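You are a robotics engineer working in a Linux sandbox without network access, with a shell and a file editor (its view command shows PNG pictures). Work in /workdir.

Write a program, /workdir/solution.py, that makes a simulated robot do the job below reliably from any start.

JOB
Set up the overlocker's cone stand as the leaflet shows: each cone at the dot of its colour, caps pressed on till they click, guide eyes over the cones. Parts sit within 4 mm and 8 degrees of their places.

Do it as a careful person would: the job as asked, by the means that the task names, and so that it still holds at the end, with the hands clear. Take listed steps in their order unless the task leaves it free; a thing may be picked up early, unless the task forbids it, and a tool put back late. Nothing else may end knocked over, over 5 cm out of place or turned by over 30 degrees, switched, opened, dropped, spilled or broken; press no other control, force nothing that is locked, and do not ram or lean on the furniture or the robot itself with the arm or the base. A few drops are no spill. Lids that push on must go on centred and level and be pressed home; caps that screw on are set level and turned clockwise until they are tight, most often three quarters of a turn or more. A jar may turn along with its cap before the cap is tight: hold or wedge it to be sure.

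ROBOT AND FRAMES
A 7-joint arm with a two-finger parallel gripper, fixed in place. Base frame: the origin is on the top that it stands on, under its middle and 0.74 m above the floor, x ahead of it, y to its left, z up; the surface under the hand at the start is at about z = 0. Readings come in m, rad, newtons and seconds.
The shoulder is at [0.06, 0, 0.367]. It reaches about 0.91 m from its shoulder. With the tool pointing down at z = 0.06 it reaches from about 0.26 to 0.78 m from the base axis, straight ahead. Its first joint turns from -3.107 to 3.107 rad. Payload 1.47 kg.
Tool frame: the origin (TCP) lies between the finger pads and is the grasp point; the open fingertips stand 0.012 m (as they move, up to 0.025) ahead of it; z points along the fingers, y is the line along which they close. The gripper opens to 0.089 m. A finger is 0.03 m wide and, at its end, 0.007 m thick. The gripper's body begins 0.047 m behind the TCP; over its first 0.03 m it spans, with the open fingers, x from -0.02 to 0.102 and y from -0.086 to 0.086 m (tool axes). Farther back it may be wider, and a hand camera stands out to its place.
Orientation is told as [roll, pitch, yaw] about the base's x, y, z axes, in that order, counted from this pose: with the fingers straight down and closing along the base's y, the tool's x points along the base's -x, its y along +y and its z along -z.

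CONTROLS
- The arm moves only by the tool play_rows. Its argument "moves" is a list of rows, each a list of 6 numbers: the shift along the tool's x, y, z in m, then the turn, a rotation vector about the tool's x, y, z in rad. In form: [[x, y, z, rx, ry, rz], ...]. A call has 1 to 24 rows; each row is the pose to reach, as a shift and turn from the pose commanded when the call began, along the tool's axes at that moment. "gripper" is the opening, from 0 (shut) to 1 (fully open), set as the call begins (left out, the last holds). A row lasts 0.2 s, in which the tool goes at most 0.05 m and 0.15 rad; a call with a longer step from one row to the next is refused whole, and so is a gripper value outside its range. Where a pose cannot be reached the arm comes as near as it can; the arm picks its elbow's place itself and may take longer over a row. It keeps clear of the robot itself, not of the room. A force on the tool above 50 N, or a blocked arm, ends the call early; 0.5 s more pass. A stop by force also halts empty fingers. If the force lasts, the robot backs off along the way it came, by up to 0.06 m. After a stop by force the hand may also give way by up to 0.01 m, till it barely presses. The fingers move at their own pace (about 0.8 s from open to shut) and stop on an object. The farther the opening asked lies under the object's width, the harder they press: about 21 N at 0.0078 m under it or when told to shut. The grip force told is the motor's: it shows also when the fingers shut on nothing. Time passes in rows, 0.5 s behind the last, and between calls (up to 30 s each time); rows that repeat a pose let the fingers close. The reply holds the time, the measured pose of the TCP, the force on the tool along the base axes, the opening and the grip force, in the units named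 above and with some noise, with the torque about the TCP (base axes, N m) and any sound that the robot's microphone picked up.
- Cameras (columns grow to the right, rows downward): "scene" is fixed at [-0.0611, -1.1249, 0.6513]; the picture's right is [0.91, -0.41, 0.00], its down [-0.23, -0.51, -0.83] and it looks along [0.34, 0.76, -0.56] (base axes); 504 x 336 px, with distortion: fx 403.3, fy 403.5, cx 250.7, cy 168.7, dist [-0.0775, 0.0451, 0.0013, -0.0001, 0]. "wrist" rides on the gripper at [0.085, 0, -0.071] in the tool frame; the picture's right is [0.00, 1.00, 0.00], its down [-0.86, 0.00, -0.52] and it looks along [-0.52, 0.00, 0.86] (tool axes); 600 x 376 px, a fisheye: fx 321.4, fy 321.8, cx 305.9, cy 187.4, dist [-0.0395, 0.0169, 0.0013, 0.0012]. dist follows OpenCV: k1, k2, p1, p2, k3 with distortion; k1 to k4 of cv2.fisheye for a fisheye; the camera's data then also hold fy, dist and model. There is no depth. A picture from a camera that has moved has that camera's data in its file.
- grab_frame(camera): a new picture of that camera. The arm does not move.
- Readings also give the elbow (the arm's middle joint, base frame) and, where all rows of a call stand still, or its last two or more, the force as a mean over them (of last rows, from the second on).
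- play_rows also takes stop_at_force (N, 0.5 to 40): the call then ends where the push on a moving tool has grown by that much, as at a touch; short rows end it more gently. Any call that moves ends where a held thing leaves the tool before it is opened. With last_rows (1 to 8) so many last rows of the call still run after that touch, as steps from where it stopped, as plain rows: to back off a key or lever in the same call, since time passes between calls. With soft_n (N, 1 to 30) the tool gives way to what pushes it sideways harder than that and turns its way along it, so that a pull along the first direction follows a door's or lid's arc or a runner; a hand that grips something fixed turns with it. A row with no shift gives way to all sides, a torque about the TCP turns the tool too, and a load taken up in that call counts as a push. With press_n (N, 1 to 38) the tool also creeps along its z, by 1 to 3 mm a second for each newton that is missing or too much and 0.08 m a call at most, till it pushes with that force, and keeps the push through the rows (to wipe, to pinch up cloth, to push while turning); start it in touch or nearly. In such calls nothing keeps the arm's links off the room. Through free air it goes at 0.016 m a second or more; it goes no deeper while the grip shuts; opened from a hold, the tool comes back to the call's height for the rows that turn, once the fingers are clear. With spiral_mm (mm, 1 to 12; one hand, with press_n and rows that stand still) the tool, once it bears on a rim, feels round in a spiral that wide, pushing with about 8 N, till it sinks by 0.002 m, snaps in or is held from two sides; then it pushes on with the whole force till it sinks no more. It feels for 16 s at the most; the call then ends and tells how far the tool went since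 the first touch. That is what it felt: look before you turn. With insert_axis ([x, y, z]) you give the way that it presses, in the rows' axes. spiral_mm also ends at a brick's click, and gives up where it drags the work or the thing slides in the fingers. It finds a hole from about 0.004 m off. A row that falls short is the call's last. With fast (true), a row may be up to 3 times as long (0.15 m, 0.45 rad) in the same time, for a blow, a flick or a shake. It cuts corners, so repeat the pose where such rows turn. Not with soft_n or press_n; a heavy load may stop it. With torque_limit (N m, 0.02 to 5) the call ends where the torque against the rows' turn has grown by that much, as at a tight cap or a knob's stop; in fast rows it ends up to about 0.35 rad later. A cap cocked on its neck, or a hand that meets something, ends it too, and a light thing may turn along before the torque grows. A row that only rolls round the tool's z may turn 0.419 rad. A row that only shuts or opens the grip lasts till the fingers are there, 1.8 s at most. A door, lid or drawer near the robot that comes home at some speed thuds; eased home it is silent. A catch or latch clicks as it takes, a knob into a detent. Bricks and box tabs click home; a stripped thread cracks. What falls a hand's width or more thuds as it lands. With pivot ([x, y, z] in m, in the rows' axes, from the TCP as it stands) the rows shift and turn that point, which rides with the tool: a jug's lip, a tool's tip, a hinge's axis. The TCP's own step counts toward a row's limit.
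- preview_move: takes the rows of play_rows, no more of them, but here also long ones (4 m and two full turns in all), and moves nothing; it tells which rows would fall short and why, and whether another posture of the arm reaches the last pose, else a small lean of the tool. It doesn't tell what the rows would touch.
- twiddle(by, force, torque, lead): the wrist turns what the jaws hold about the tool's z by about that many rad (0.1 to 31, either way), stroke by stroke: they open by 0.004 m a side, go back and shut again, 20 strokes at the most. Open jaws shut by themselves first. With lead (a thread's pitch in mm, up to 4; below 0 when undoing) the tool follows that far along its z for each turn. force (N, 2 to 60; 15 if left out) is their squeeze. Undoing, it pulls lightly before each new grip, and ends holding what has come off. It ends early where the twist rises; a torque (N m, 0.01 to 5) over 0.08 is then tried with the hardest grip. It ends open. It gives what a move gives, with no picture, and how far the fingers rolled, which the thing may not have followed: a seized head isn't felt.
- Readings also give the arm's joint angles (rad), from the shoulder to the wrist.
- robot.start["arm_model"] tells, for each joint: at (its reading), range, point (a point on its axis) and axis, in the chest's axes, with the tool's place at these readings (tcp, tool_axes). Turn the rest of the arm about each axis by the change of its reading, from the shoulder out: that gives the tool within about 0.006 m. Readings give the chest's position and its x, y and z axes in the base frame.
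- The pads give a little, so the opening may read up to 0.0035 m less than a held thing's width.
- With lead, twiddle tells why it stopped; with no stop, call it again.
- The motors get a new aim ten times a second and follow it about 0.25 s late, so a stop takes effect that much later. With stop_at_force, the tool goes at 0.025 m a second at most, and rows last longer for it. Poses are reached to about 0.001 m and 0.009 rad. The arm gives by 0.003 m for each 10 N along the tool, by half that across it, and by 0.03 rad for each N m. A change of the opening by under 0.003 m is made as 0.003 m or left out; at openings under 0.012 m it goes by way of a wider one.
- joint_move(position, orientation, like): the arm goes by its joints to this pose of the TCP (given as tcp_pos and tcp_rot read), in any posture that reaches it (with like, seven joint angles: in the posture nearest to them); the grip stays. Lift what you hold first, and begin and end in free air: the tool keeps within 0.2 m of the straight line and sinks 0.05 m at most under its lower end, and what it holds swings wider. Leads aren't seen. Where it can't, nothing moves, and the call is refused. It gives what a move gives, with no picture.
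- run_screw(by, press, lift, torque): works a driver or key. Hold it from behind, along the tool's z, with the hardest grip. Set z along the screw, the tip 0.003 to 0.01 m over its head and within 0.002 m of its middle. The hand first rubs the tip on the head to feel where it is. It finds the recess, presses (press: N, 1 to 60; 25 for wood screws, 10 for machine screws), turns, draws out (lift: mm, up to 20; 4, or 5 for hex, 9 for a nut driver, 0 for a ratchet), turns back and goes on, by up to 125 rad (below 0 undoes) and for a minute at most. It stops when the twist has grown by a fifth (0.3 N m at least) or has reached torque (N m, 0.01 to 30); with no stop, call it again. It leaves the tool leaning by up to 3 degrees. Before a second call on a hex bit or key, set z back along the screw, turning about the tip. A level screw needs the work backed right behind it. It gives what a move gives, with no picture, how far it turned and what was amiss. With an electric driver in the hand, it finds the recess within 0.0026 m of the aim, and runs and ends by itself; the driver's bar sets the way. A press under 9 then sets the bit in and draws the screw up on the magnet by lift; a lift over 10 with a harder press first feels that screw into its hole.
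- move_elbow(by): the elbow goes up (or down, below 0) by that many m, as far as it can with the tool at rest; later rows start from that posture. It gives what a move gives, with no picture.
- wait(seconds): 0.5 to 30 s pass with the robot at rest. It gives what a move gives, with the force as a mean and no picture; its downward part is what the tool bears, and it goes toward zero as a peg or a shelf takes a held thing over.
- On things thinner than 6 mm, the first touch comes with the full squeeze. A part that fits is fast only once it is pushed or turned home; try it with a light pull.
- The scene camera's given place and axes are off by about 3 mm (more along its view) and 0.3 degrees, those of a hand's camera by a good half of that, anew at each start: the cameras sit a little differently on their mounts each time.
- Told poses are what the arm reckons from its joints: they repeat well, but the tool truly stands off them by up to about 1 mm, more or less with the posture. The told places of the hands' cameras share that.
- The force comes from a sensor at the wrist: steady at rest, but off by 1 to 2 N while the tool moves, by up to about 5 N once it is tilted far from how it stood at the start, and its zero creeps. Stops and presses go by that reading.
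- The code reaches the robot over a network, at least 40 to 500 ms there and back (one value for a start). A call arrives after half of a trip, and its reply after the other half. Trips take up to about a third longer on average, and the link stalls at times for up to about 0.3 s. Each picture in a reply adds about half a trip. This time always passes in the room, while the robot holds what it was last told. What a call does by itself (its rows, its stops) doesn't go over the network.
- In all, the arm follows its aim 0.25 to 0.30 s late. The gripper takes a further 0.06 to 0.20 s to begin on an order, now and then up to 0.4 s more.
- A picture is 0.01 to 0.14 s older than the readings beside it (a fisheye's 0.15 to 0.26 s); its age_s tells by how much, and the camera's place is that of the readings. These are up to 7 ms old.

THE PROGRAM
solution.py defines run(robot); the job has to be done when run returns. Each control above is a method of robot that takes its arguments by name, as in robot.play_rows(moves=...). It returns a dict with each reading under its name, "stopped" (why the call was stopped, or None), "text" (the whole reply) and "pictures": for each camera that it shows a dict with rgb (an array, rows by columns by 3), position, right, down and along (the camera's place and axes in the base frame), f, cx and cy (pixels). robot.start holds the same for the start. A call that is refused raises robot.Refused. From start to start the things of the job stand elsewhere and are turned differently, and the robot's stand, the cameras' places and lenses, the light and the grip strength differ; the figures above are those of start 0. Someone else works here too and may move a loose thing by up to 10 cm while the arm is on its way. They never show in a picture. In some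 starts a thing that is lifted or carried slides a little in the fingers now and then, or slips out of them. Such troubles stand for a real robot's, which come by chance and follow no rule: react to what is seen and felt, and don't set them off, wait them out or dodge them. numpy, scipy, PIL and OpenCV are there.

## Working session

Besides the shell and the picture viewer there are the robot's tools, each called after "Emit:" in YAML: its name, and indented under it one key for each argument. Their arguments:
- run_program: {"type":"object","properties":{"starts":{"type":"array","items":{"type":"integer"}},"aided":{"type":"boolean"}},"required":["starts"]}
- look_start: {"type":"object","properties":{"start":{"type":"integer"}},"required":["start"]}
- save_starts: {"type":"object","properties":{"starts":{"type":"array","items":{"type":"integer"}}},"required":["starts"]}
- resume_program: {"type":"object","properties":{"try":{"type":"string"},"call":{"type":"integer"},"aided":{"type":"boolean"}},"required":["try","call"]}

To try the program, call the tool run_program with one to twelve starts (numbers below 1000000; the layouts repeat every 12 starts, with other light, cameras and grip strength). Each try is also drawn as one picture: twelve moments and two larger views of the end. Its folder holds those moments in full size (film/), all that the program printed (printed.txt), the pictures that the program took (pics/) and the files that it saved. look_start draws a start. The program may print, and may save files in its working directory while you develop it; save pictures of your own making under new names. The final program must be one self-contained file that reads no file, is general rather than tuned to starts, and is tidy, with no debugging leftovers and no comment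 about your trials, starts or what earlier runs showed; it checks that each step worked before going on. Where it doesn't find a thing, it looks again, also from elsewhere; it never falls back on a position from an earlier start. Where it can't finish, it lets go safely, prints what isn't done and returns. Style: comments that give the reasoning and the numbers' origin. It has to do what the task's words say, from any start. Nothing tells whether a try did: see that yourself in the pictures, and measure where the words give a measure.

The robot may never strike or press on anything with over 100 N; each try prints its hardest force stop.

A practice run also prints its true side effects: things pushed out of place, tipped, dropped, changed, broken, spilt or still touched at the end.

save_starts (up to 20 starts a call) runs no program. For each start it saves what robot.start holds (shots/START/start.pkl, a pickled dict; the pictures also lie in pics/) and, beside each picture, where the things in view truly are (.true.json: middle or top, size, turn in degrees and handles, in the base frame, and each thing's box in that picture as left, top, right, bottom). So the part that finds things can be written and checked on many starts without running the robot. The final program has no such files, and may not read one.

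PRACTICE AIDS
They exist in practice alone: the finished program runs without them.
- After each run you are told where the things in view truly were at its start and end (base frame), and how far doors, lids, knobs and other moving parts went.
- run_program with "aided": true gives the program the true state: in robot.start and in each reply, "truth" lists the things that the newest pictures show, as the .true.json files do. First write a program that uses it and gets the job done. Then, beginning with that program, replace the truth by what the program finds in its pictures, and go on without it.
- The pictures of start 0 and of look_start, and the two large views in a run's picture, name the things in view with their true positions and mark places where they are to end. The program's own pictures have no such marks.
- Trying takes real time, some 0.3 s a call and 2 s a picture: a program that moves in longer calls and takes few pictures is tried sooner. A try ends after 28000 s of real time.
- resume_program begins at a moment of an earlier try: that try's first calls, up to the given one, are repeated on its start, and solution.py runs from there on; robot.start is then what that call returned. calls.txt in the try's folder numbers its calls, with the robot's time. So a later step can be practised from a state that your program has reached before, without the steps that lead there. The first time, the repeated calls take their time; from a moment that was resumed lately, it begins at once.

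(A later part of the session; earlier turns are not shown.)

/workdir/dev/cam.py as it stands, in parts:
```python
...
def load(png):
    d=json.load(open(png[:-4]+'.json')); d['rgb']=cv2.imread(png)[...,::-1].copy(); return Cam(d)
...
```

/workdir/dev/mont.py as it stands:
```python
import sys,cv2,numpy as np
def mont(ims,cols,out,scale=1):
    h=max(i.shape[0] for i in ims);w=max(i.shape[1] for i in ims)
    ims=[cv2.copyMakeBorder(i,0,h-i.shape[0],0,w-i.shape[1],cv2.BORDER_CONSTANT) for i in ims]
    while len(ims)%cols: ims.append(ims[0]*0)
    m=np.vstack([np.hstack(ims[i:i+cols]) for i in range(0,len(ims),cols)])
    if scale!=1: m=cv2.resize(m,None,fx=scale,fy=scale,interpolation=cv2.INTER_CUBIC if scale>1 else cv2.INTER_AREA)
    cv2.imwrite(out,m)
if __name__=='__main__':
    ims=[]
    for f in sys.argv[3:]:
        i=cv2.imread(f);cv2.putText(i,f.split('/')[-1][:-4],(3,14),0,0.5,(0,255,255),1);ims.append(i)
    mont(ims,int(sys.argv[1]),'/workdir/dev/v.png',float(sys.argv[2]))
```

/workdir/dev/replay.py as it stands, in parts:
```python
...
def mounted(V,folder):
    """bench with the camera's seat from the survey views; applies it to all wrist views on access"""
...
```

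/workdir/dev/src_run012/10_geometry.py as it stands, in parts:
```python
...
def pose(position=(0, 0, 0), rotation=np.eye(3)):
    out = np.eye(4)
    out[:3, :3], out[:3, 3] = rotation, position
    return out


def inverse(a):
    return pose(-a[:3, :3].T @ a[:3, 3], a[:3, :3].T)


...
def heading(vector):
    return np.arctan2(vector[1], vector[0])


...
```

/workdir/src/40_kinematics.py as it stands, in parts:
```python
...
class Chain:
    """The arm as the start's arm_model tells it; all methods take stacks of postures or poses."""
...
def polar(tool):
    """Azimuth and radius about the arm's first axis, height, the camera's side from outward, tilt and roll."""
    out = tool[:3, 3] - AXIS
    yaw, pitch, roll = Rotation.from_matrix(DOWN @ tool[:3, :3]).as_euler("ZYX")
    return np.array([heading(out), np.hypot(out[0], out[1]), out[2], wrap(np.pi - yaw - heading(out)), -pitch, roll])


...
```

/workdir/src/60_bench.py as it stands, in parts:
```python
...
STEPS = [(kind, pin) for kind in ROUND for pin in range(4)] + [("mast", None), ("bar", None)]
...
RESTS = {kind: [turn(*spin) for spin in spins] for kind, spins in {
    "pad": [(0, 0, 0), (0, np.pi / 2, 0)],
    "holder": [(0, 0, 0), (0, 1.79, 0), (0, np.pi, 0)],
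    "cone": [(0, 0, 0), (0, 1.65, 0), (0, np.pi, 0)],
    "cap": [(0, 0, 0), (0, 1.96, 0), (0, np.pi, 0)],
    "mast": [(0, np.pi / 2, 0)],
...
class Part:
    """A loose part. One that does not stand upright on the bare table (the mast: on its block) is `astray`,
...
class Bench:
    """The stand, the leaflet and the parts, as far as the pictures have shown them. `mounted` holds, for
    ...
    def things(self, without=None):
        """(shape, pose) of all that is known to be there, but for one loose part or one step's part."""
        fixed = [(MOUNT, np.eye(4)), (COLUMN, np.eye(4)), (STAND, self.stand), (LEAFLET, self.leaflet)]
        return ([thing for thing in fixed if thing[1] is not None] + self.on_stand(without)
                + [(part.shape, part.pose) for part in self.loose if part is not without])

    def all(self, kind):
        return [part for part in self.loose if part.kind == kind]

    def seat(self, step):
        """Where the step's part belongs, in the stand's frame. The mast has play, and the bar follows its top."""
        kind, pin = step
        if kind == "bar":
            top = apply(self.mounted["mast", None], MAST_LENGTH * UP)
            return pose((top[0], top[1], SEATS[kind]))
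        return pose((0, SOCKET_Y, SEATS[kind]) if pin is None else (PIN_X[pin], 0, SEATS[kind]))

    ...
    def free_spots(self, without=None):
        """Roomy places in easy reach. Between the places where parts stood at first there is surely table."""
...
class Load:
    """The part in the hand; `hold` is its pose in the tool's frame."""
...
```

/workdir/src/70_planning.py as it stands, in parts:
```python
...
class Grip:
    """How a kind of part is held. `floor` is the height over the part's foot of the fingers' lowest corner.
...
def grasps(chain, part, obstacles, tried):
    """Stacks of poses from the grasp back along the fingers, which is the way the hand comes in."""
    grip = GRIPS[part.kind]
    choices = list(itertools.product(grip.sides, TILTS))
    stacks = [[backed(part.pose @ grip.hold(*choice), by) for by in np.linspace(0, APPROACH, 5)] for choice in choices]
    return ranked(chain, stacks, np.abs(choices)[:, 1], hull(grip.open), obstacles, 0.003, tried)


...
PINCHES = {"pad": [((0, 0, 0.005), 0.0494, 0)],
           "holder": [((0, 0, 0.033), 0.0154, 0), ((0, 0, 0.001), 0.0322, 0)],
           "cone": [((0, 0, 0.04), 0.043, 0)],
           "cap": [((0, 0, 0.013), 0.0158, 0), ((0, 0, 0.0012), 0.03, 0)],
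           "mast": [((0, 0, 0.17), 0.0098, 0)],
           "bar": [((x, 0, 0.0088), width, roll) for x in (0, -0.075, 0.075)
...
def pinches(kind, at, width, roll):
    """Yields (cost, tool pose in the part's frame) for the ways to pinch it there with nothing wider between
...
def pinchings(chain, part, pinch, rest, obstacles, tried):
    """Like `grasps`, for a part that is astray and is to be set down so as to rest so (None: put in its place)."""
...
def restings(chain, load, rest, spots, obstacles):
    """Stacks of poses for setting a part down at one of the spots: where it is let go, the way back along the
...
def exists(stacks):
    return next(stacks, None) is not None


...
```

```bash
cd /workdir && cat src/20_shapes.py && cat dev/build.sh dev/ev.sh dev/seg.sh dev/t_plan2.py dev/tail_log.py && ls runs | tail -5 && ls runs/017* | head -30
```

```text
# ---------------------------------------------------------------- the kit
# Sizes come from fitting these shapes to close pictures of the parts (good to about 0.3 mm). Each part has
# its origin in the middle of its foot. The stand's origin is on the table under the middle of the pin row,
# with x along the row and y towards the mast's socket.

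PIN_X = (-0.108, -0.036, 0.036, 0.108)
PLATE_TOP, PIN_SHOULDER, PIN_TOP = 0.0142, 0.0991, 0.1151
DOT_Y, DOT_RADIUS = -0.0365, 0.0072
SOCKET_Y, SOCKET_TOP = 0.042, 0.046
CAP_HEIGHT, MAST_LENGTH, MAST_REST, BLOCK_TOP = 0.02, 0.2, 0.006, 0.03

STAND = Shape(
    [Box((-0.1497, -0.048, 0.003), (0.1497, 0.0573, 0.0129), foot=False),
     Box((-0.012, SOCKET_Y - 0.012, PLATE_TOP), (0.012, SOCKET_Y + 0.012, SOCKET_TOP))]
    + [solid for x in PIN_X for solid in (
        Round(PLATE_TOP, PIN_SHOULDER, 0.0037, at=(x, 0)),
        Round(PIN_SHOULDER, PIN_TOP - 0.001, 0.00257, at=(x, 0), rims=(False, False)),
        Round(PIN_TOP - 0.001, PIN_TOP, 0.00257, 0.0016, at=(x, 0), rims=(False, True)))],
    [((0, SOCKET_Y, SOCKET_TOP), 0.0051, False)] + [((x, DOT_Y, PLATE_TOP), DOT_RADIUS, True) for x in PIN_X])

SHAPES = {
    "pad": Shape([Round(0, 0.0072, 0.0248)], [((0, 0, 0.0078), 0.0041, True)]),
    "holder": Shape([Round(0, 0.0238, 0.0162, 0.0109), Round(0.0238, 0.0378, 0.0077)],
                    [((0, 0, 0.0378), 0.0041, True)]),
    "cone": Shape([Round(0, 0.0042, 0.0251, rims=(False, True)),
                   Round(0.0042, 0.0644, 0.0227, 0.0204, rims=(False, True), domed=True),
                   Round(0.0644, 0.0683, 0.0194, 0.0084, rims=(False, False)), Round(0.0683, 0.0756, 0.0084)],
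                  [((0, 0, 0.0756), 0.0045, True)]),
    "cap": Shape([Round(0, 0.0024, 0.015), Round(0.0024, 0.019, 0.008, rims=(False, False)),
                  Round(0.019, CAP_HEIGHT, 0.008, 0.0074, rims=(False, True))]),
    "mast": Shape([Box((-0.0048, -0.0048, 0), (0.0048, 0.0048, MAST_LENGTH))]),
    # The wire eyes reach 42 mm towards -y, like the pins from the socket; their rings are too thin to fit.
    "bar": Shape([Box((-0.1216, -0.0099, 0), (0.1216, 0.0099, 0.0177), foot=False)]
                 + [Box((x - 0.001, -0.035, 0.013), (x + 0.001, -0.0099, 0.0145), foot=False) for x in PIN_X],
                 [((0, 0, 0), 0.0051, False)], [Round(0.013, 0.015, 0.007, at=(x, -SOCKET_Y)) for x in PIN_X]),
    "block": Shape([Box((-0.03, -0.03, 0), (0.03, 0.03, BLOCK_TOP), foot=False)]),
}
# The leaflet is an A3 card that leans back by 30 degrees; its origin is the middle of its lower edge. Its
# place is found to about 8 mm, so the hand keeps clear of a slab that much larger.
LEAFLET_LEAN = 0.52
LEAFLET = Shape([Box((-0.21, 0, 0), (0.21, 0.001, 0.297))], unseen=[Box((-0.218, -0.006, 0), (0.218, 0.04, 0.305))])

# ---------------------------------------------------------------- the robot's own shape

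AXIS = np.array([0.06, 0.0, 0.0])
# The black board that the arm stands on, with its pedestal and the pole behind; and the arm's own column.
MOUNT = Shape([Box((-0.137, -0.130, 0.066), (0.135, 0.177, 0.108)), Round(0, 0.066, 0.118),
               Round(0.108, 1.2, 0.04, at=(-0.1, 0.14))])
COLUMN = Shape([Round(0.108, 0.122, 0.064, at=AXIS), Round(0.122, 0.42, 0.05, at=AXIS)])
FULL_OPENING = 0.0889
CAMERA_AT, CAMERA_LOOKS = np.array([0.085, 0, -0.071]), unit(np.array([-0.516, 0, 0.856]))


def fingertip(opening):
    """How far the fingertips stand ahead of the TCP: they swing on 55 mm links, upright at a 17.8 mm gap."""
    return np.sqrt(0.055 ** 2 - (opening / 2 - 0.0089) ** 2) - 0.03


def fingers(opening):
    """Both fingers with their links, in the tool frame."""
    half, tip = opening / 2, fingertip(opening)
    spans = ((0.016, half, half + 0.007, tip - 0.039, tip),
             (0.012, half, half + 0.011, tip - 0.039, tip - 0.014),
             (0.016, half + 0.003, half + 0.020, tip - 0.055, tip - 0.037),
             (0.016, min(0.014, half), half + 0.012, -0.08, tip - 0.05),
             (0.009, half + 0.003, half + 0.034, tip - 0.068, tip - 0.047),
             (0.007, 0.03, half + 0.042, -0.098, tip - 0.062))
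    return Shape([Box((-x, side * y0, z0), (x, side * y1, z1)) for x, y0, y1, z0, z1 in spans for side in (-1, 1)])


# Palm, housing, wrist, the box on the hand's back, and the camera with its strut (tool frame).
HAND = Shape([Box((-0.021, -0.04, -0.08), (0.021, 0.04, -0.047)), Box((-0.03, -0.048, -0.11), (0.03, 0.048, -0.075)),
              Box((-0.037, -0.048, -0.15), (0.037, 0.048, -0.1)), Round(-0.25, -0.15, 0.042),
              Box((-0.057, -0.02, -0.128), (-0.03, 0.02, -0.082)),
              Box((0.073, -0.013, -0.1), (0.106, 0.013, -0.064)),
              Box((0.03, -0.006, -0.14), (0.06, 0.006, -0.108)), Box((0.055, -0.006, -0.12), (0.085, 0.006, -0.088))])


#!/bin/sh
cd /workdir && cat src/*.py dev/tail_log.py > solution.py && python3 -m py_compile solution.py && rm -rf __pycache__ && wc solution.py
#!/bin/sh
# ev.sh folder [from regex] : events only
grep -nE "^(==|!!|no route|Trace|[A-Za-z]*Error|missing \{'|   recheck|seated|spiral|foot)" runs/$1/log.txt | sed -E 's/  +/ /g; s/\[ /[/g; s/([0-9]\.[0-9][0-9][0-9])[0-9]+/\1/g' | cut -c1-${2:-130}
#!/bin/sh
# seg.sh folder 'start regex' nth count [width]
n=$(grep -n "$2" /workdir/runs/$1/log.txt | sed -n "$3p" | cut -d: -f1)
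sed -n "$n,$((n+$4))p" /workdir/runs/$1/log.txt | sed -E "s/ q \[[^]]*\]//; s/\{'every row is in reach': ''\}/ok/; s/play_rows/rows/; s/grab_frame \{'camera': '([a-z]*)'\}/pic \1/; s/\{'stop_at_force': ([0-9.]*)\}/feel\1/; s/: the force on the tool.*//; s/; the commanded pose is now the measured o[a-z]*//; s/the tool went since the first touch/went/; s/, /,/g; s/  */ /g" | grep -v "preview_move ok" | cut -c1-${5:-170}
from lib import *
import sys
for k in map(int,sys.argv[1:]):
    b=Bench(); b.stand,b.leaflet,b.hues,ps=pickle.load(open('bench%d.pkl'%k,'rb')); b.loose=[Part(*p) for p in ps]
    ch=Chain(pickle.load(open('/workdir/shots/%d/start.pkl'%k,'rb'))); t=time.time(); out=[]
    for step in STEPS:
        kind,pin=step; seat=b.stand@b.seat(step); got=None
        for part in sorted([p for p in b.all(kind) if kind!='cone' or same_hue(p.hue,b.hues[pin])],key=lambda p:np.linalg.norm(p.middle-seat[:3,3])):
            others=b.things(part)
            for s in itertools.islice(grasps(ch,part,others,[]),200):
                pl=next(placings(ch,kind,Load(part,s[0],GRIPS[kind]).hold,seat,ENTRIES[kind],others),None)
                if pl is not None: got=s; break
            if got is not None: break
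        if got is None: out.append('%s NONE'%kind); part=b.all(kind)[0] if b.all(kind) else None
        else:
            P=polar(got[0]); q=ch.plain(np.array([got[0],pl[0]]))[0]
            if abs(P[4])>0.3: out.append('%s r%.2f t%.1f q6 %.1f/%.1f'%(kind,P[1],P[4],q[0,5],q[1,5]))
        if part: b.loose.remove(part)
        b.mounted[step]=b.seat(step)
    print(k,round(time.time()-t),'; '.join(out),flush=True)


# ---- dev logging
import json, time
_f=open('log.txt','w'); _t=open('truth.jsonl','w')
def note(*a): _f.write(' '.join(str(x) for x in a)+'\n'); _f.flush()
np.set_printoptions(precision=4,suppress=True,linewidth=220)
_STD=('t','tcp_pos','tcp_rot','contact_force','width','grip_force','joint angles','stopped','text','pictures','truth','moment','elbow','chest position','chest axes','arm_model',"joints allow a turn about the tool's z of",'taken','mean force')
class Spy:
    def __init__(s,r): s._r=r; s.start=r.start; s.Refused=r.Refused; s.n=0
    def __getattr__(s,k):
        def f(**kw):
            try: o=getattr(s._r,k)(**kw)
            except Exception as e: note('  !',k,'refused',e); raise
            s.n+=1
            if k=='grab_frame' and o.get('truth'): _t.write(json.dumps({'n':s.n,'truth':o['truth']})+'\n'); _t.flush()
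            opt={a:(round(b,3) if isinstance(b,float) else b) for a,b in kw.items() if a not in('moves','position','orientation','like','insert_axis')}
            ex={a:b for a,b in o.items() if a not in _STD}
            if 'tcp_pos' in o: note(' ',s.n,k,len(kw.get('moves',[])),opt or '',o['t'],o['tcp_pos'],o['tcp_rot'],'F',o.get('mean force',o['contact_force']),'w',o['width'],o['grip_force'],'q',np.round(o['joint angles'],2),(o['stopped'] or '')[:110],ex or '')
            else: note(' ',s.n,k,opt or '',ex or '')
            return o
        return f
_run=run
def run(robot):
    try: _run(robot)
    except Exception:
        import traceback; note(traceback.format_exc()); print('CRASH',traceback.format_exc()[-300:])
017_start1
017_start2
017_start3
017_start4
017_start6
runs/017_start0:
calls.txt
film
film.png
log.txt
pics
printed.txt
solution.py
truth.jsonl

runs/017_start1:
calls.txt
film
film.png
log.txt
pics
printed.txt
solution.py
truth.jsonl

runs/017_start2:
calls.txt
film
film.png
log.txt
pics
printed.txt
solution.py
truth.jsonl
```

```bash
cd /workdir && grep -c leant runs/017*/log.txt; grep "^!!" runs/017*/log.txt | cut -c1-150; sed -n 1,200p src/40_kinematics.py
```

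```text
runs/017_start0/log.txt:0
runs/017_start1/log.txt:0
runs/017_start2/log.txt:0
runs/017_start3/log.txt:0
runs/017_start4/log.txt:0
runs/017_start6/log.txt:0
runs/017_start1/log.txt:!! setback holder on pin 3 the fingers did not shut on the part
runs/017_start2/log.txt:!! setback pad on pin 1 the part does not go into its place
runs/017_start2/log.txt:!! setback pad on pin 2 the part does not go into its place
runs/017_start2/log.txt:!! setback pad on pin 2 the part does not go into its place
runs/017_start2/log.txt:!! setback pad on pin 3 the part does not go into its place
runs/017_start2/log.txt:!! setback pad on pin 3 the part slipped out
runs/017_start2/log.txt:!! setback cone on pin 2 the part slipped out
runs/017_start3/log.txt:!! setback pad on pin 2 the part does not go into its place
runs/017_start3/log.txt:!! setback pad on pin 3 the part does not go into its place
runs/017_start3/log.txt:!! setback pad on pin 3 the part does not go into its place
runs/017_start3/log.txt:!! setback pad on pin 4 the part does not go into its place
runs/017_start3/log.txt:!! setback bar no bar is to be seen where the hand can take it
runs/017_start3/log.txt:!! setback bar no bar is to be seen where the hand can take it
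runs/017_start3/log.txt:!! setback bar no bar is to be seen where the hand can take it
runs/017_start3/log.txt:!! setback bar no bar is to be seen where the hand can take it
runs/017_start3/log.txt:!! setback bar no bar is to be seen where the hand can take it
runs/017_start3/log.txt:!! setback bar no bar is to be seen where the hand can take it
runs/017_start3/log.txt:!! setback bar no bar is to be seen where the hand can take it
runs/017_start4/log.txt:!! setback pad on pin 2 the fingers did not shut on the part
runs/017_start4/log.txt:!! setback pad on pin 2 the part does not go into its place
runs/017_start4/log.txt:!! setback pad on pin 2 the part does not go into its place
runs/017_start4/log.txt:!! setback pad on pin 4 the part does not go into its place
runs/017_start4/log.txt:!! setback pad on pin 4 the part does not go into its place
# ---------------------------------------------------------------- the arm's kinematics

class Chain:
    """The arm as the start's arm_model tells it; all methods take stacks of postures or poses."""

    def __init__(self, start):
        model = start["arm_model"]
        chest = pose(start["chest position"], np.array(start["chest axes"], float).T)
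        self.zero, self.limits = np.array(model["at"], float), np.array(model["range"], float)
        self.points, self.axes = apply(chest, model["point"]), unit(np.array(model["axis"], float) @ chest[:3, :3].T)
        self.tool = chest @ pose(model["tcp"], Rotation.from_matrix(np.array(model["tool_axes"]).T).as_matrix())

    def forward(self, joints):
        """Tool poses, and each joint's point and axis."""
        moved = np.tile(np.eye(4), (len(joints), 1, 1))
        points, axes = [], []
        for point, axis, angle in zip(self.points, self.axes, (joints - self.zero).T):
            points.append(moved[:, :3, :3] @ point + moved[:, :3, 3])
            axes.append(moved[:, :3, :3] @ axis)
            cross = np.cross(np.eye(3), axis)
            step = np.tile(np.eye(4), (len(joints), 1, 1))
            step[:, :3, :3] += np.sin(angle)[:, None, None] * cross + (1 - np.cos(angle))[:, None, None] * cross @ cross
            step[:, :3, 3] = point - step[:, :3, :3] @ point
            moved = moved @ step
        return moved @ self.tool, np.stack(points, 1), np.stack(axes, 1)

    def solve(self, tools, joints, rounds=30, upright=0.3):
        """Damped least squares from these postures. The spare freedom draws joint 3 to zero, which keeps
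        the elbow above the line from shoulder to wrist. Gives the postures and whether each got there."""
        joints = np.array(joints, float)
        for count in range(rounds + 1):
            now, points, axes = self.forward(joints)
            # A radian counts as 0.25 m, the length of the hand.
            miss = np.c_[tools[:, :3, 3] - now[:, :3, 3],
                         0.25 * rotvec(tools[:, :3, :3] @ now[:, :3, :3].transpose(0, 2, 1))]
            if count == rounds:
                return joints, np.linalg.norm(miss, axis=1) < 0.001
            slope = np.concatenate([np.cross(axes, now[:, None, :3, 3] - points), 0.25 * axes], 2)
            back = slope @ np.linalg.inv(slope.transpose(0, 2, 1) @ slope + 2e-5 * np.eye(6))
            spare = np.zeros_like(joints)
            spare[:, 2] = -upright * joints[:, 2] * (count < rounds - 3)
            step = spare + (back @ (miss - (spare[:, None] @ slope)[:, 0])[..., None])[..., 0]
            step /= np.maximum(1, np.abs(step).max(1, keepdims=True) / 0.4)
            joints = np.clip(joints + step, *self.limits.T)

    def plain(self, tools):
        """The elbow-up postures for these tool poses, from a first guess that bends the arm as two links."""
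        x, y, z = (tools[:, :3, 3] - HAND_LENGTH * tools[:, :3, 2] - AXIS).T
        # Shoulder at 0.367; links of 0.298 and 0.351, bent against their joints' zeros by 0.177 and 0.4 rad;
        # the last joint's axis passes 0.076 outside the wrist.
        out, rise = np.hypot(x, y) - 0.076, z - 0.367
        span = np.clip(np.hypot(out, rise), 0.15, 0.64)
        shoulder = np.arctan2(out, rise) - np.arccos((0.298 ** 2 + span ** 2 - 0.351 ** 2) / (2 * 0.298 * span)) - 0.177
        elbow = np.arccos((span ** 2 - 0.298 ** 2 - 0.351 ** 2) / (2 * 0.298 * 0.351)) + 0.4
        forearm = Rotation.from_euler("ZY", np.c_[np.arctan2(y, x), shoulder + elbow]).as_matrix()
        left = forearm.transpose(0, 2, 1) @ tools[:, :3, :3] @ self.forward(np.zeros((1, 7)))[0][0, :3, :3].T
        # Of the wrist's two ways to turn what is left, the one with joint 5 nearer to zero.
        roll = wrap(np.arctan2(left[:, 1, 2], left[:, 0, 2]) + 1e-9)
        roll = np.where(np.abs(roll) < 1.9, roll, wrap(roll, np.pi))
        left = Rotation.from_euler("Z", -roll[:, None]).as_matrix() @ left
        guess = np.c_[np.arctan2(y, x), shoulder, 0 * z, elbow, roll, np.arctan2(left[:, 0, 2], left[:, 2, 2]),
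                      np.arctan2(left[:, 1, 0], left[:, 1, 1])]
        return self.solve(tools, np.clip(guess, *self.limits.T))

    def slack(self, joints):
        """Distance from the nearest joint limit in rad; the elbow is straight at 0.4, which counts as one."""
        return np.minimum(np.minimum(joints - self.limits[:, 0], self.limits[:, 1] - joints).min(1), joints[:, 3] - 0.45)

    def links(self, joints):
        """Middles of balls of 0.055 m that enclose the elbow, the forearm and the wrist. The forearm runs along
        joint 5's axis, then bends aside to hold joint 6 from one end."""
        _, points, axes = self.forward(joints)
        places = np.array([(0.34, 0), (0.28, 0), (0.22, 0), (0.17, 0.01), (0.11, 0.04), (0.055, 0.05), (0, 0.05), (0, 0)])
        return np.concatenate([points[:, 3:4], points[:, 4:5] - places @ axes[:, 4:6],
                               points[:, 6:] - 0.08 * axes[:, 6:]], 1)


HAND_LENGTH = 0.247
DOWN = np.diag([-1.0, 1.0, -1.0])


def hand_turn(side, tilt=0.0, roll=0.0):
    """Tool axes with the camera towards the heading `side`; a tilt above 0 leans the hand that way too."""
    return turn(z=side + np.pi) @ DOWN @ turn(y=-tilt) @ turn(x=roll)


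def polar(tool):
    """Azimuth and radius about the arm's first axis, height, the camera's side from outward, tilt and roll."""
    out = tool[:3, 3] - AXIS
    yaw, pitch, roll = Rotation.from_matrix(DOWN @ tool[:3, :3]).as_euler("ZYX")
    return np.array([heading(out), np.hypot(out[0], out[1]), out[2], wrap(np.pi - yaw - heading(out)), -pitch, roll])


def from_polar(azimuth, radius, z, side, tilt=0.0, roll=0.0):
    return pose(AXIS + [radius * np.cos(azimuth), radius * np.sin(azimuth), z], hand_turn(azimuth + side, tilt, roll))


def straight(a, b, step=0.04):
    """Poses from a (left out) to b, at steps that a row may take."""
    length, angle = gap(a, b)
    count = max(1, int(np.ceil(max(length / step, angle / (3 * step)))))
    spin = rotvec(a[:3, :3].T @ b[:3, :3])
    return [pose(a[:3, 3] + share * (b[:3, 3] - a[:3, 3]), a[:3, :3] @ turn(*share * spin))
            for share in np.arange(1, count + 1) / count]


def curved(corners, step=0.04):
    """Poses along legs that are straight in polar terms. They pass round the arm's column, and the camera
    never swings through the inward side, where the last joint has its stop."""
    poses = []
    for a, b in zip(corners, corners[1:]):
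        d = b - a
        length = np.linalg.norm([d[0] * max(a[1], b[1]), d[1], d[2]])
        angle = np.linalg.norm([d[0] + d[3], d[4], d[5]])
        count = int(np.ceil(max(length / step, angle / (3 * step)) - 1e-6))
        poses += [from_polar(*(a + d * (i + 1) / count)) for i in range(count)]
    return poses


def clearance(points, obstacles, enough=0.05):
    """For each stack of points (n, m, 3) its least distance to the (shape, pose) obstacles, up to `enough`."""
    least = np.full(points.shape[:2], enough)
    for shape, where in obstacles:
        corners = apply(where, shape.skin)
        near = np.all((points > corners.min(0) - enough) & (points < corners.max(0) + enough), -1)
        if near.any():
            least[near] = np.minimum(least[near], shape.distance(apply(inverse(where), points[near])))
    return least.min(1)


def carried(tools, points):
    """The points of the tool frame at each of the tool poses."""
    tools = np.asarray(tools)
    return points @ tools[:, :3, :3].transpose(0, 2, 1) + tools[:, None, :3, 3]
```

```bash
cd /workdir && dev/seg.sh 017_start0 '== fetch pad' 1 45 200
```

```text
== fetch pad [ 0.3098 -0.1234 -0. ] [-0.4556 0.2759 0.027 -0.3298 0.2 -0. ] 
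 60 pic wrist 
 confirm pad [ 0.3087 -0.1229] moved 1.2 1 support 0.82 like 0.87
 confirm pad [ 0.2515 -0.0151] moved 3.6 1 support 0.96 like 0.27
 confirm cap [ 0.3726 -0.0237] moved 2.6 1 support 0.74 like 0.66
 61 rows 2 108.6 [0.3136,-0.1287,0.0763] [0.002,-0.201,2.358] F [0.3,0.0,0.3] w 0.0629 0.0 
 62 rows 13 feel4 112.7 [0.3062,-0.1207,0.0268] [0.002,-0.201,2.358] F [0.3,-0.1,0.1] w 0.0629 0.0 
 63 rows 2 {'gripper': 0.404} 114.7 [0.3062,-0.1205,0.0275] [0.002,-0.201,2.358] F [0.15,-0.04,0.69] w 0.0391 9.1 
 64 rows 6 116.7 [0.3146,-0.1291,0.0905] [0.002,-0.201,2.358] F [0.0,0.0,-0.1] w 0.0391 8.7 
 66 rows 8 119.5 [0.2956,-0.2398,0.1625] [0.002,-0.201,2.358] F [-0.11,0.11,-0.18] w 0.0391 9.2 
elbow room 0.045
== place pad [ 0.2987 -0.2421 0.0142] [-0.7925 0.3365 0.0757 0.0091 0.201 -0.002 ] foot 0.048200148858202896
 67 pic wrist 
sight stand support 0.95 seen 0.39 [-1.0308 0.6193 -0.3103 1.4954 -0.1219 -1.86 ]
pin off [-0.6581 0.5159 0.0021]
 68 rows 1 120.8 [0.2956,-0.2397,0.1625] [0.002,-0.201,2.358] F [0.3,0.5,-0.1] w 0.0391 8.4 
 69 rows 18 feel3.0 125.1 [0.2954,-0.2389,0.128] [0.002,-0.201,2.358] F [0.1,-0.1,-0.1] w 0.0391 8.4 
 70 rows 4 feel3.0 126.6 [0.296,-0.2389,0.1254] [0.002,-0.201,2.358] F [0.4,0.5,0.6] w 0.0391 9.2 stopped in row 4
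foot [ 0.3982 0.2264 49.6983]
 71 rows 6 feel3.0 128.0 [0.2959,-0.2387,0.1254] [0.002,-0.201,2.358] F [0.3,0.5,0.4] w 0.0391 7.9 stopped in row 4
 72 rows 4 {'press_n': 5,'spiral_mm': 4} 138.3 [0.2981,-0.2416,0.1214] [-0.007,-0.208,2.362] F [-0.88,0.86,4.7] w 0.0391 7.1 stopped in row 4: it sank and bears again,or is held from two sides {'went'
spiral [ 2.5373 -2.1606 45.6754]
 73 rows 12 feel3.0 139.4 [0.2983,-0.2415,0.1209] [-0.007,-0.208,2.362] F [0.4,0.0,-0.2] w 0.0391 8.1 stopped in row 2
foot [ 2.7373 -2.0606 45.1754]
 74 rows 6 feel3.0 140.9 [0.2985,-0.2413,0.1207] [-0.007,-0.208,2.362] F [0.3,0.3,0.2] w 0.0391 7.3 stopped in row 4
 75 rows 4 {'press_n': 5,'spiral_mm': 4} 153.3 [0.2974,-0.2404,0.1156] [0.002,-0.201,2.363] F [-0.07,0.16,4.61] w 0.0425 13.7 stopped in row 4: it sank and bears again,or is held from two sides {'went
spiral [ 1.8105 -1.2615 39.8983]
 76 rows 10 feel3.0 154.4 [0.2975,-0.2404,0.1155] [0.002,-0.201,2.363] F [0.4,0.0,-0.2] w 0.0425 13.7 stopped in row 2
foot [ 1.9105 -1.2615 39.7983]
 77 rows 6 feel3.0 155.6 [0.2974,-0.2404,0.1154] [0.002,-0.201,2.363] F [0.0,-0.1,0.1] w 0.0425 13.8 stopped in row 3
 78 rows 4 {'press_n': 5,'spiral_mm': 4} 168.0 [0.2968,-0.2403,0.1071] [-0.005,-0.211,2.361] F [-0.41,0.65,4.28] w 0.042 12.4 stopped in row 4: it sank and bears again,or is held from two sides {'went
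spiral [ 1.1395 -0.8422 31.3655]
 79 rows 8 feel3.0 169.1 [0.2968,-0.2404,0.1069] [-0.005,-0.211,2.361] F [-0.2,-0.4,-0.1] w 0.0415 12.9 stopped in row 2
foot [ 1.1395 -0.9422 31.1655]
 80 rows 6 feel3.0 170.4 [0.2968,-0.2404,0.1068] [-0.005,-0.211,2.361] F [0.1,0.1,-0.1] w 0.0415 12.4 stopped in row 3
 81 rows 2 {'gripper': 0.646} 171.9 [0.2969,-0.2404,0.1067] [-0.005,-0.211,2.361] F [0.07,0.0,-0.15] w 0.0571 0.1 
 82 rows 5 173.6 [0.297,-0.2404,0.1672] [-0.005,-0.211,2.361] F [-0.26,0.17,-0.2] w 0.0571 0.0 
 83 pic wrist 
sight stand support 0.92 seen 0.41 [-1.4955 1.7856 0.0492 1.2121 1.0292 4.4051]
seated ('pad',0) support 0.75 seen 0.67 [-0.9555 1.2234 0.1699] 0.012571961810261304
 85 rows 9 {'gripper': 0.713} 177.3 [0.2718,-0.5269,0.1668] [-0.002,-0.024,1.89] F [0.3,0.5,-0.3] w 0.0631 0.0 
 86 rows 6 {'gripper': 0.713} 179.2 [0.2564,-0.5597,0.1249] [0.002,-0.002,1.834] F [-0.11,-0.19,-0.36] w 0.0631 0.1 
elbow room 0.045
== fetch pad [ 0.2566 -0.5601 -0. ] [-1.2332 0.5936 0.0245 -0.0758 0. 0. ] 
```

View /workdir/runs/017_start3/film.png

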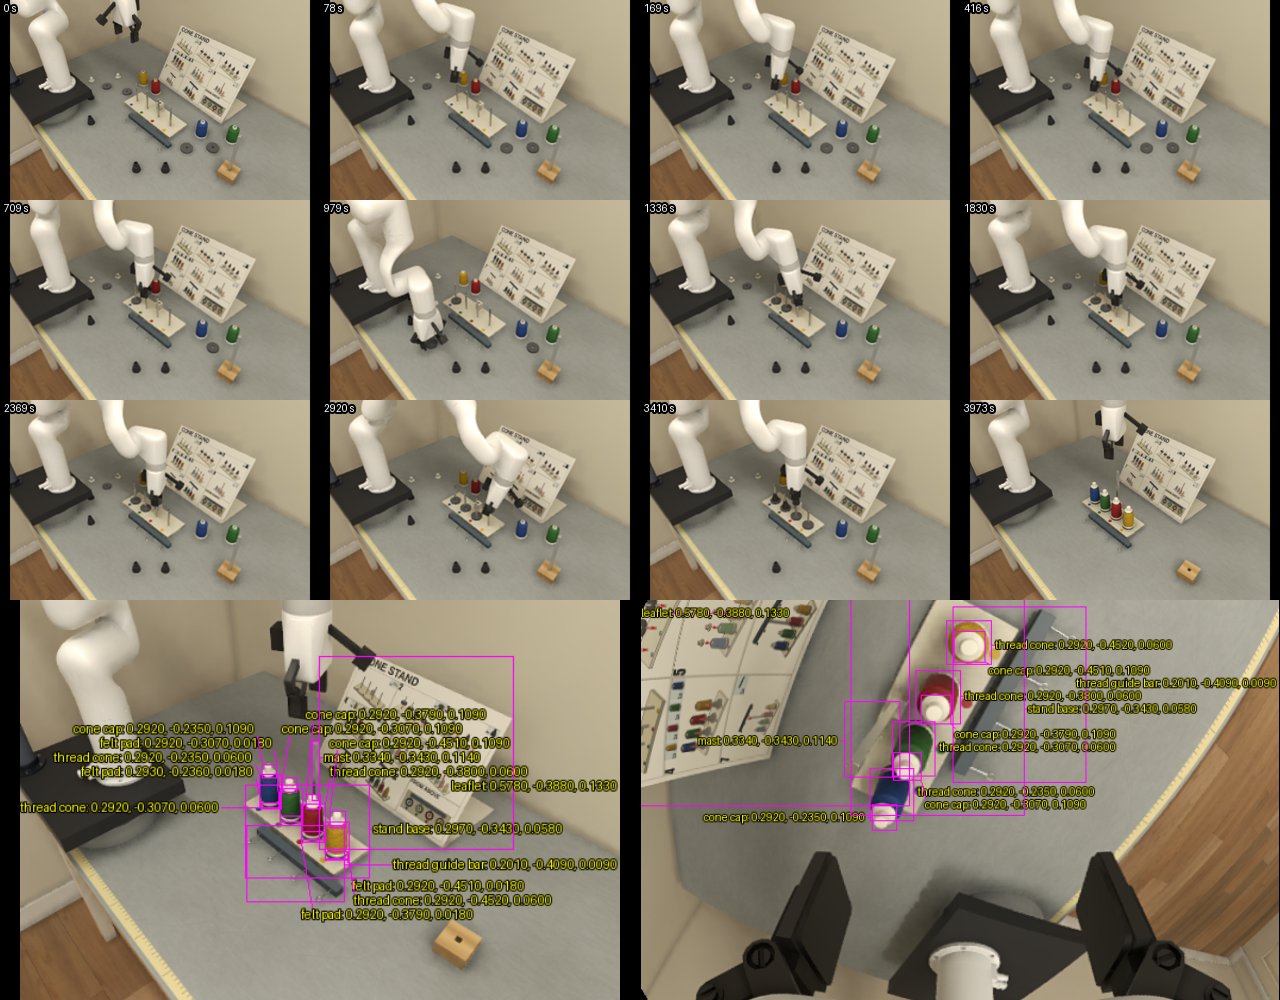

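```bash
cd /workdir/dev && cat lib.py && cat > t_bar.py <<'EOF'
from lib import *
k=3
b=Bench(); b.stand,b.leaflet,b.hues,ps=pickle.load(open('bench%d.pkl'%k,'rb')); b.loose=[Part(*p) for p in ps]
ch=Chain(pickle.load(open('/workdir/shots/%d/start.pkl'%k,'rb')))
print(b.stand[:3,3], heading(b.stand[:3,0]))
bar=b.all('bar')[0]; print(bar.pose[:3,3], heading(bar.pose[:3,0]), (inverse(b.stand)@bar.pose)[:3,3])
EOF
python3 t_bar.py; grep -n "confirm bar" ../runs/017_start3/log.txt | cut -c1-120 | head -8;  grep -n "confirm bar" ../runs/017_start3/log.txt | cut -c1-120 | tail -3; for k in 0 1 2 3 4 5 6 7 8 9 10 11; do python3 - <<EOF
from lib import *
b=Bench(); b.stand,b.leaflet,b.hues,ps=pickle.load(open('bench$k.pkl','rb')); b.loose=[Part(*p) for p in ps]
bar=b.all('bar')[0]; r=inverse(b.stand)@bar.pose; print($k, r[:2,3].round(3), round(np.degrees(heading(r[:3,0]))), 'stand',b.stand[:2,3].round(2))
EOF
done
```

```text
import glob,json,os,sys,pickle,time
_files=sorted(glob.glob('/workdir/src/*.py'))
def note(*a): pass
for _f in _files: exec(compile(open(_f).read(),_f,'exec'))
from mont import mont
np.set_printoptions(precision=4,suppress=True,linewidth=200)
def pic(png):
    d=json.load(open(png[:-4]+'.json')); d['rgb']=cv2.imread(png)[...,::-1].copy(); return d
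_a=np.array([-0.5164,0,0.8564]);_a/=np.linalg.norm(_a)
CAM_IN_TOOL=pose([0.085,0,-0.071],np.array([[0,1,0],np.cross(_a,[0,1,0]),_a]).T)
def loadview(png,width=0.0888):
    v=View(pic(png)); v.name=png
    if v.fisheye:
        v.tool=v.told@inverse(CAM_IN_TOOL)
        if 'fingers' in globals(): v.hand=[(fingers(width),v.tool)]
    return v
def runview(run,n,width=0.0888,cam='wrist'): return loadview(glob.glob('/workdir/runs/%03d_*/pics/%03d_%s.png'%(run,n,cam))[0],width)
def draw(view,items,s=3,blockers=(),box=None,pad=14,gain=1.0):
    im=cv2.resize(view.rgb.astype(np.uint8)[...,::-1],None,fx=s,fy=s,interpolation=cv2.INTER_CUBIC)
    im=(255*(im/255.)**(1/gain)).astype(np.uint8); allp=[]
    for shape,where in items:
        o=Outline(view,shape,where,[b for b in blockers if b[1] is not where])
        if not len(o.points): continue
        m,t=o.nearest_edges(1.5); allp.append(o.pixels)
        for p,mm,tt in zip(o.pixels,m,t):
            c=(0,255,0) if tt>0.1 and abs(mm)<1 else (0,0,255)
            cv2.circle(im,tuple(int(round(x)) for x in (p+.5)*s-.5),1 if s>2 else 0,c,-1)
    if box and allp:
        P=np.vstack(allp);lo=np.maximum(P.min(0)-pad,0).astype(int)*s;hi=(P.max(0)+pad).astype(int)*s
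        im=im[lo[1]:hi[1],lo[0]:hi[0]]
    return im
[ 0.2991 -0.3508 -0.    ] -1.5721063767087622
[ 0.2215 -0.411   0.    ] -1.5525666053452127 [ 0.0604 -0.0776  0.    ]
66:   confirm bar [ 0.2213 -0.4086] moved 5.9 5 support 0.76 like 0.68
68:   confirm bar [ 0.2213 -0.4126] moved 34.3 5 support 0.72 like 0.69
70:   confirm bar [ 0.2414 -0.3456] moved 29.5 4 support 0.60 like 0.06
71:   confirm bar [ 0.22   -0.3406] moved 14.2 5 support 0.53 like 0.39
958:   confirm bar [ 0.2214 -0.4081] moved 0.5 2 support 0.74 like 0.62
985:   confirm bar [ 0.2207 -0.4089] moved 1.1 2 support 0.80 like 0.50
1003:   confirm bar [ 0.2203 -0.4094] moved 0.6 1 support 0.72 like 0.26
1702:   confirm bar [ 0.2214 -0.4101] moved 1.3 2 support 0.73 like 0.73
3730:   confirm bar [ 0.2211 -0.4081] moved 0.3 2 support 0.76 like 0.79
3753:   confirm bar [ 0.2213 -0.4082] moved 0.2 2 support 0.76 like 0.81
3776:   confirm bar [ 0.2213 -0.408 ] moved 0.3 2 support 0.81 like 0.83
0 [-0.    -0.154] -23 stand [ 0.3  -0.35]
1 [ 0.02  -0.135] -8 stand [0.46 0.04]
2 [-0.061 -0.14 ] 26 stand [ 0.53 -0.11]
3 [ 0.06  -0.078] 1 stand [ 0.3  -0.35]
4 [ 0.008 -0.095] -5 stand [ 0.3  -0.35]
5 [-0.048 -0.147] 3 stand [0.46 0.11]
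6 [ 0.052 -0.131] 8 stand [ 0.53 -0.11]
7 [ 0.003 -0.103] -5 stand [ 0.53 -0.11]
8 [ 0.06  -0.133] -24 stand [ 0.53 -0.11]
9 [ 0.053 -0.139] 12 stand [ 0.45 -0.2 ]
10 [ 0.016 -0.118] 18 stand [0.46 0.18]
11 [-0.015 -0.13 ] 26 stand [ 0.3  -0.35]
```

```bash
cd /workdir/dev && cat > t_bar.py <<'EOF'
from lib import *
k=3
b=Bench(); b.stand,b.leaflet,b.hues,ps=pickle.load(open('bench%d.pkl'%k,'rb')); b.loose=[Part(*p) for p in ps]
b.homes=[p.pose[:3,3]*[1,1,0] for p in b.loose]
ch=Chain(pickle.load(open('/workdir/shots/%d/start.pkl'%k,'rb')))
b.stand[:2,3]=(0.292,-0.343)
b.loose=b.all('bar')+b.all('block')
for s in STEPS[:-1]: b.mounted[s]=b.seat(s)
bar=b.all('bar')[0]; others=b.things(bar); spots=b.free_spots(bar); print(spots)
print('grasps',len(list(grasps(ch,bar,others,[]))))
for rest,pinch in itertools.product(RESTS['bar'][:1],PINCHES['bar']):
    t=time.time(); grip=Grip(pinch[1],pinch[0][2],0)
    st=list(itertools.islice(pinchings(ch,bar,pinch,rest,others,[]),30))
    ok=[exists(restings(ch,Load(bar,s[0],grip),rest,spots,others)) for s in st[:5]]
    print(pinch,len(list(pinches('bar',*pinch))),len(st),ok,[polar(s[0]).round(2) for s in st[:1]],round(time.time()-t,1))
EOF
python3 t_bar.py; dev=1; ./seg.sh 017_start3 '!! setback bar' 1 30 150 | head -40
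```

```text
[array([ 0.0656, -0.5196,  0.    ]), array([ 0.068 , -0.3619,  0.    ]), array([ 0.141 , -0.5919, -0.    ]), array([ 0.1435, -0.4653,  0.    ])]
grasps 0
((0, 0, 0.0088), 0.0198, 0) 388 0 [] [] 0.9
((0, 0, 0.0088), 0.0177, 1.5707963267948966) 346 0 [] [] 0.4
((-0.075, 0, 0.0088), 0.0198, 0) 405 0 [] [] 0.7
((-0.075, 0, 0.0088), 0.0177, 1.5707963267948966) 582 0 [] [] 0.4
((0.075, 0, 0.0088), 0.0198, 0) 405 0 [] [] 0.7
((0.075, 0, 0.0088), 0.0177, 1.5707963267948966) 582 0 [] [] 0.4
!! setback bar no bar is to be seen where the hand can take it
 2286 rows 9 3804.5 [0.3422,-0.3505,0.3596] [-0.002,0.0,1.564] F [0.43,1.04,0.65] w 0.018 0.1 
elbow room 0.045
swing [-0.45 -0.09 -0.43 2.04 -0.04 1.18 0.72] [-0.89 -0.08 -0. 2.04 0. 1.19 -0. ] 0.03
 2287 joint_move 0 3806.3 [0.3427,-0.35,0.3598] [-0.002,0.002,2.25] F [0.8,1.0,0.5] w 0.018 0.1 
 2289 rows 9 {'gripper': 1.0} 3809.0 [0.3588,-0.359,0.3599] [-0.003,0.232,1.237] F [0.6,0.8,0.3] w 0.0883 0.1 
 2290 rows 10 {'gripper': 1.0} 3811.7 [0.3696,-0.3643,0.3229] [-0.002,0.379,0.567] F [0.75,0.85,0.15] w 0.0883 0.1 
elbow room 0.045
 2291 pic wrist 
 2293 rows 9 {'gripper': 1.0} 3814.7 [0.3422,-0.3866,0.3226] [-0.003,0.381,1.632] F [0.3,0.6,0.3] w 0.0883 0.0 
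 2294 rows 9 {'gripper': 1.0} 3817.3 [0.3129,-0.4064,0.3223] [0.0,0.382,2.703] F [0.0,0.7,0.1] w 0.0883 0.0 
 2295 rows 9 {'gripper': 1.0} 3819.8 [0.282,-0.4233,0.3224] [0.004,0.382,-2.52] F [0.3,0.9,0.6] w 0.0883 0.1 
 2296 rows 3 {'gripper': 1.0} 3821.0 [0.2822,-0.4233,0.3225] [0.004,0.382,-2.522] F [0.34,0.88,0.72] w 0.0883 0.0 
elbow room 0.045
 2297 pic wrist 
sight stand support 0.92 seen 0.41 [ 0.1226 -0.4285 0.9513 -6.0091 -2.6116 1.2031]
sight stand support 0.94 seen 0.41 [ 0.4393 -0.1823 0.0656 -15.1921 -3.2265 -0.2261]
 confirm bar [ 0.2212 -0.4083] moved 0.7 2 support 0.77 like 0.79
 hole -0.008234501
missing {}
!! setback bar no bar is to be seen where the hand can take it
 2299 rows 8 3831.5 [0.2694,-0.3986,0.3604] [0.002,0.0,-2.52] F [0.49,0.89,0.46] w 0.0883 0.2 
elbow room 0.045
swing [-0.61 -0.1 -0.46 2.04 -0.04 1.18 -1.67] [-1.09 -0.08 -0. 2.04 0. 1.19 -0. ] 0.03
 2300 joint_move 0 3834.4 [0.2694,-0.3985,0.3598] [0.003,0.002,2.056] F [0.6,0.9,0.6] w 0.0883 0.1 
 2302 rows 9 {'gripper': 1.0} 3837.2 [0.3395,-0.3782,0.3601] [-0.002,0.263,1.026] F [0.4,1.0,0.4] w 0.0883 0.0 
```

```bash
cd /workdir && ls runs | tr '\n' ' '; echo; grep -n -i -A8 "squeez\|gentl" dev/src_run010/50_arm.py | head -40; grep -n "pad" dev/src_run010/80_job.py dev/src_run010/70_planning.py | head; cat dev/exp_pad.py; cat dev/bx.sh
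```

```text
002_start0 003_start0 004_start0 005_start0 006_start0 007_start0 007_start1 007_start10 007_start11 007_start2 007_start3 007_start4 007_start5 007_start6 007_start7 007_start8 007_start9 008_start0 009_start1 009_start2 009_start3 010_start4 010_start5 010_start6 010_start7 011_start10 011_start8 011_start9 012_start0 012_start8 012_start9 013_start7 014_start10 014_start11 014_start8 014_start9 015_start9 016_start9 017_start0 017_start1 017_start2 017_start3 017_start4 017_start6 
dev/src_run010/80_job.py:162:                kind != "pad" and arm.width < grip.width - 0.0035):
dev/src_run010/80_job.py:215:            end = shifted(arm.aim, (low[2, 3] - (0 if kind == "pad" else 0.004) - arm.aim[2, 3]) * UP)
dev/src_run010/70_planning.py:22:GRIPS = {"pad": Grip(0.0494, 0.0018, 0.0015), "holder": Grip(0.0154, 0.0258, 0.003),
dev/src_run010/70_planning.py:83:    if kind == "pad":
dev/src_run010/70_planning.py:84:        # The pin is longer than the fingers: a pad is let go before the palm meets it, and slides down the rest.


def run(robot):
    robot=Spy(robot); job=Job(robot); arm,bench=job.arm,job.bench
    job.survey()
    part=min(bench.all('pad'),key=lambda p:abs(np.linalg.norm(p.middle-AXIS)-0.55)); grip=GRIPS['pad']
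    def rd():
        r=arm.reply; return '%.1f/%.1f'%(1e3*arm.width,r['grip_force'])
    for rep,sqs in itertools.product(range(6),PLANS):
        others=bench.things(part); tilt=(0,-0.2,0.5)[rep%3]
        stacks=[[backed(part.pose@grip.hold(s,tilt),by) for by in np.linspace(0,APPROACH,5)] for s in grip.sides]
        st=job.travel(ranked(arm.chain,stacks,np.zeros(len(stacks)),hull(grip.open),others,0.003),grip.open)
        if st is None: note('RES none',tilt); continue
        planned=part.pose; seen=bench.confirm('pad',part.pose,[job.look()],part,reach=0.015)
        if not seen:
            note('RES lost'); bench.lose(part); job.hunt(); part=min(bench.all('pad'),key=lambda p:np.linalg.norm(p.middle-part.middle)); continue
        part.pose=seen.pose; goal=part.pose@inverse(planned)@st[0]
        arm.go(backed(goal,0.02),rest=0); arm.go(goal,0.005); o=[]
        for sq in sqs: arm.grip(grip.width-sq); o.append(rd())
        o.append('|')
        for k in range(2): arm.play([arm.aim],rest=0); o.append(rd())
        o.append('up'); arm.go(shifted(goal,0.02*UP),0.02); o.append(rd()); o.append(str(arm.reply['stopped'] or '')[:20])
        for k in range(2): arm.play([arm.aim],rest=0); o.append(rd())
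        if rep<2: job.look()
        arm.go(shifted(goal,0.001*UP),0.01); arm.grip(grip.open); arm.go(st[-1])
        note('RES',tilt,[round(s*1e3) for s in sqs],'mv %.1f'%(1e3*gap(planned,part.pose)[0]),*o)
#!/bin/sh
# bx.sh experiment.py 'python lines'
cd /workdir && (cat src/*.py dev/tail_log.py; echo "$2"; cat dev/$1) > solution.py && python3 -m py_compile solution.py && rm -rf __pycache__ && wc solution.py
```

```bash
cd /workdir && for r in runs/010* runs/009*; do echo $r; awk '/^== place pad/{p=1} /^== fetch/{p=0} p&&/^(foot|spiral)/{printf "%s ", $0} /^seated \(.pad/{print ""}' $r/log.txt | sed -E 's/  +/ /g; s/\[ /[/g; s/([0-9]\.[0-9])[0-9]+/\1/g' | cut -c1-200; done 2>/dev/null | head -50
```

```text
runs/010_start4
foot [-0.4 0.0 50.6] spiral [-0.4 -1.2 44.3] foot [-0.3 -1.2 44.2 ] spiral [-0.3 -0.9 3.9] 
foot [-0.8 -0.4 47.4] spiral [-2.3 1.0 -7.4] 
foot [-0.7 -0.2 49.5] spiral [-0.9 -0.0 -0.7] 
foot [0.0 -0.1 68.6 ] foot [-0.0 -0.1 54.6] spiral [-0.9 -0.4 47.8] foot [-0.9 -0.5 47.6] spiral [-1.0 -0.5 26.1] foot [-1.0 -0.5 24.0] foot [-0.1 -1.1 51.6] spiral [-0.1 -1.6 -6.4] 
runs/010_start5
foot [-0.1 -0.1 46.1] spiral [-0.1 -0.1 -7.2] 
foot [0.5 0.0 60.1] spiral [-0.6 -0.4 -12.3] 
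foot [-0.3 0.3 59.9] spiral [0.1 -0.1 -3.3] 
foot [-0.0 0.5 48.1] spiral [-0.5 -0.1 1.2] 
runs/010_start6
foot [0.2 0.3 45.5] spiral [-0.4 0.7 -8.2] 
foot [0.3 -0.0 47.9] spiral [0.5 0.5 -7.2 ] 
foot [0.2 -0.1 48.6] spiral [0.6 0.7 -6.9] 
foot [0.8 0.1 52.2] spiral [0.1 0.8 1.1] 
runs/010_start7
foot [0.3 -0.3 50.5] spiral [-0.5 0.8 -4.3] 
foot [0.1 0.7 41.5] foot [0.1 0.9 -0.3] 
foot [-0.2 -0.1 58.4] spiral [0.4 0.4 18.0] foot [0.3 0.4 17.9] spiral [-1.7 1.5 -9.7 ] 
foot [0.5 0.3 49.4 ] spiral [0.2 0.6 -7.3] 
runs/009_start1
foot [-0.1 0.5 48.1] spiral [-0.6 0.7 -6.6] 
foot [-0.2 0.8 49.1] spiral [-0.7 0.8 -7.6] 
foot [0.3 0.6 47.3 ] spiral [-0.0 0.7 3.9] 
foot [0.5 -0.4 46.7] spiral [0.3 0.7 -8.8] 
runs/009_start2
foot [0.2 -0.2 48.4] spiral [-0.5 0.1 -7.3] 
foot [0.0 0.8 30.1] 

foot [0.2 0.6 47.4] spiral [-5.1 0.2 -7.5 ] 
foot [-0.1 1.1 48.9] spiral [-2.7 -0.6 -8.5] 

runs/009_start3
foot [0.6 0.0 49.5] spiral [0.0 0.5 7.6] 
foot [0.6 0.0 47.4] spiral [-1.3 2.4 43.8] foot [-1.1 2.2 43.6 ] spiral [-0.6 1.7 -6.9] 
foot [0.5 -0.3 48.9] spiral [0.2 0.0 3.3] 
foot [0.3 0.5 51.1] spiral [0.5 0.5 -7.7] 
```

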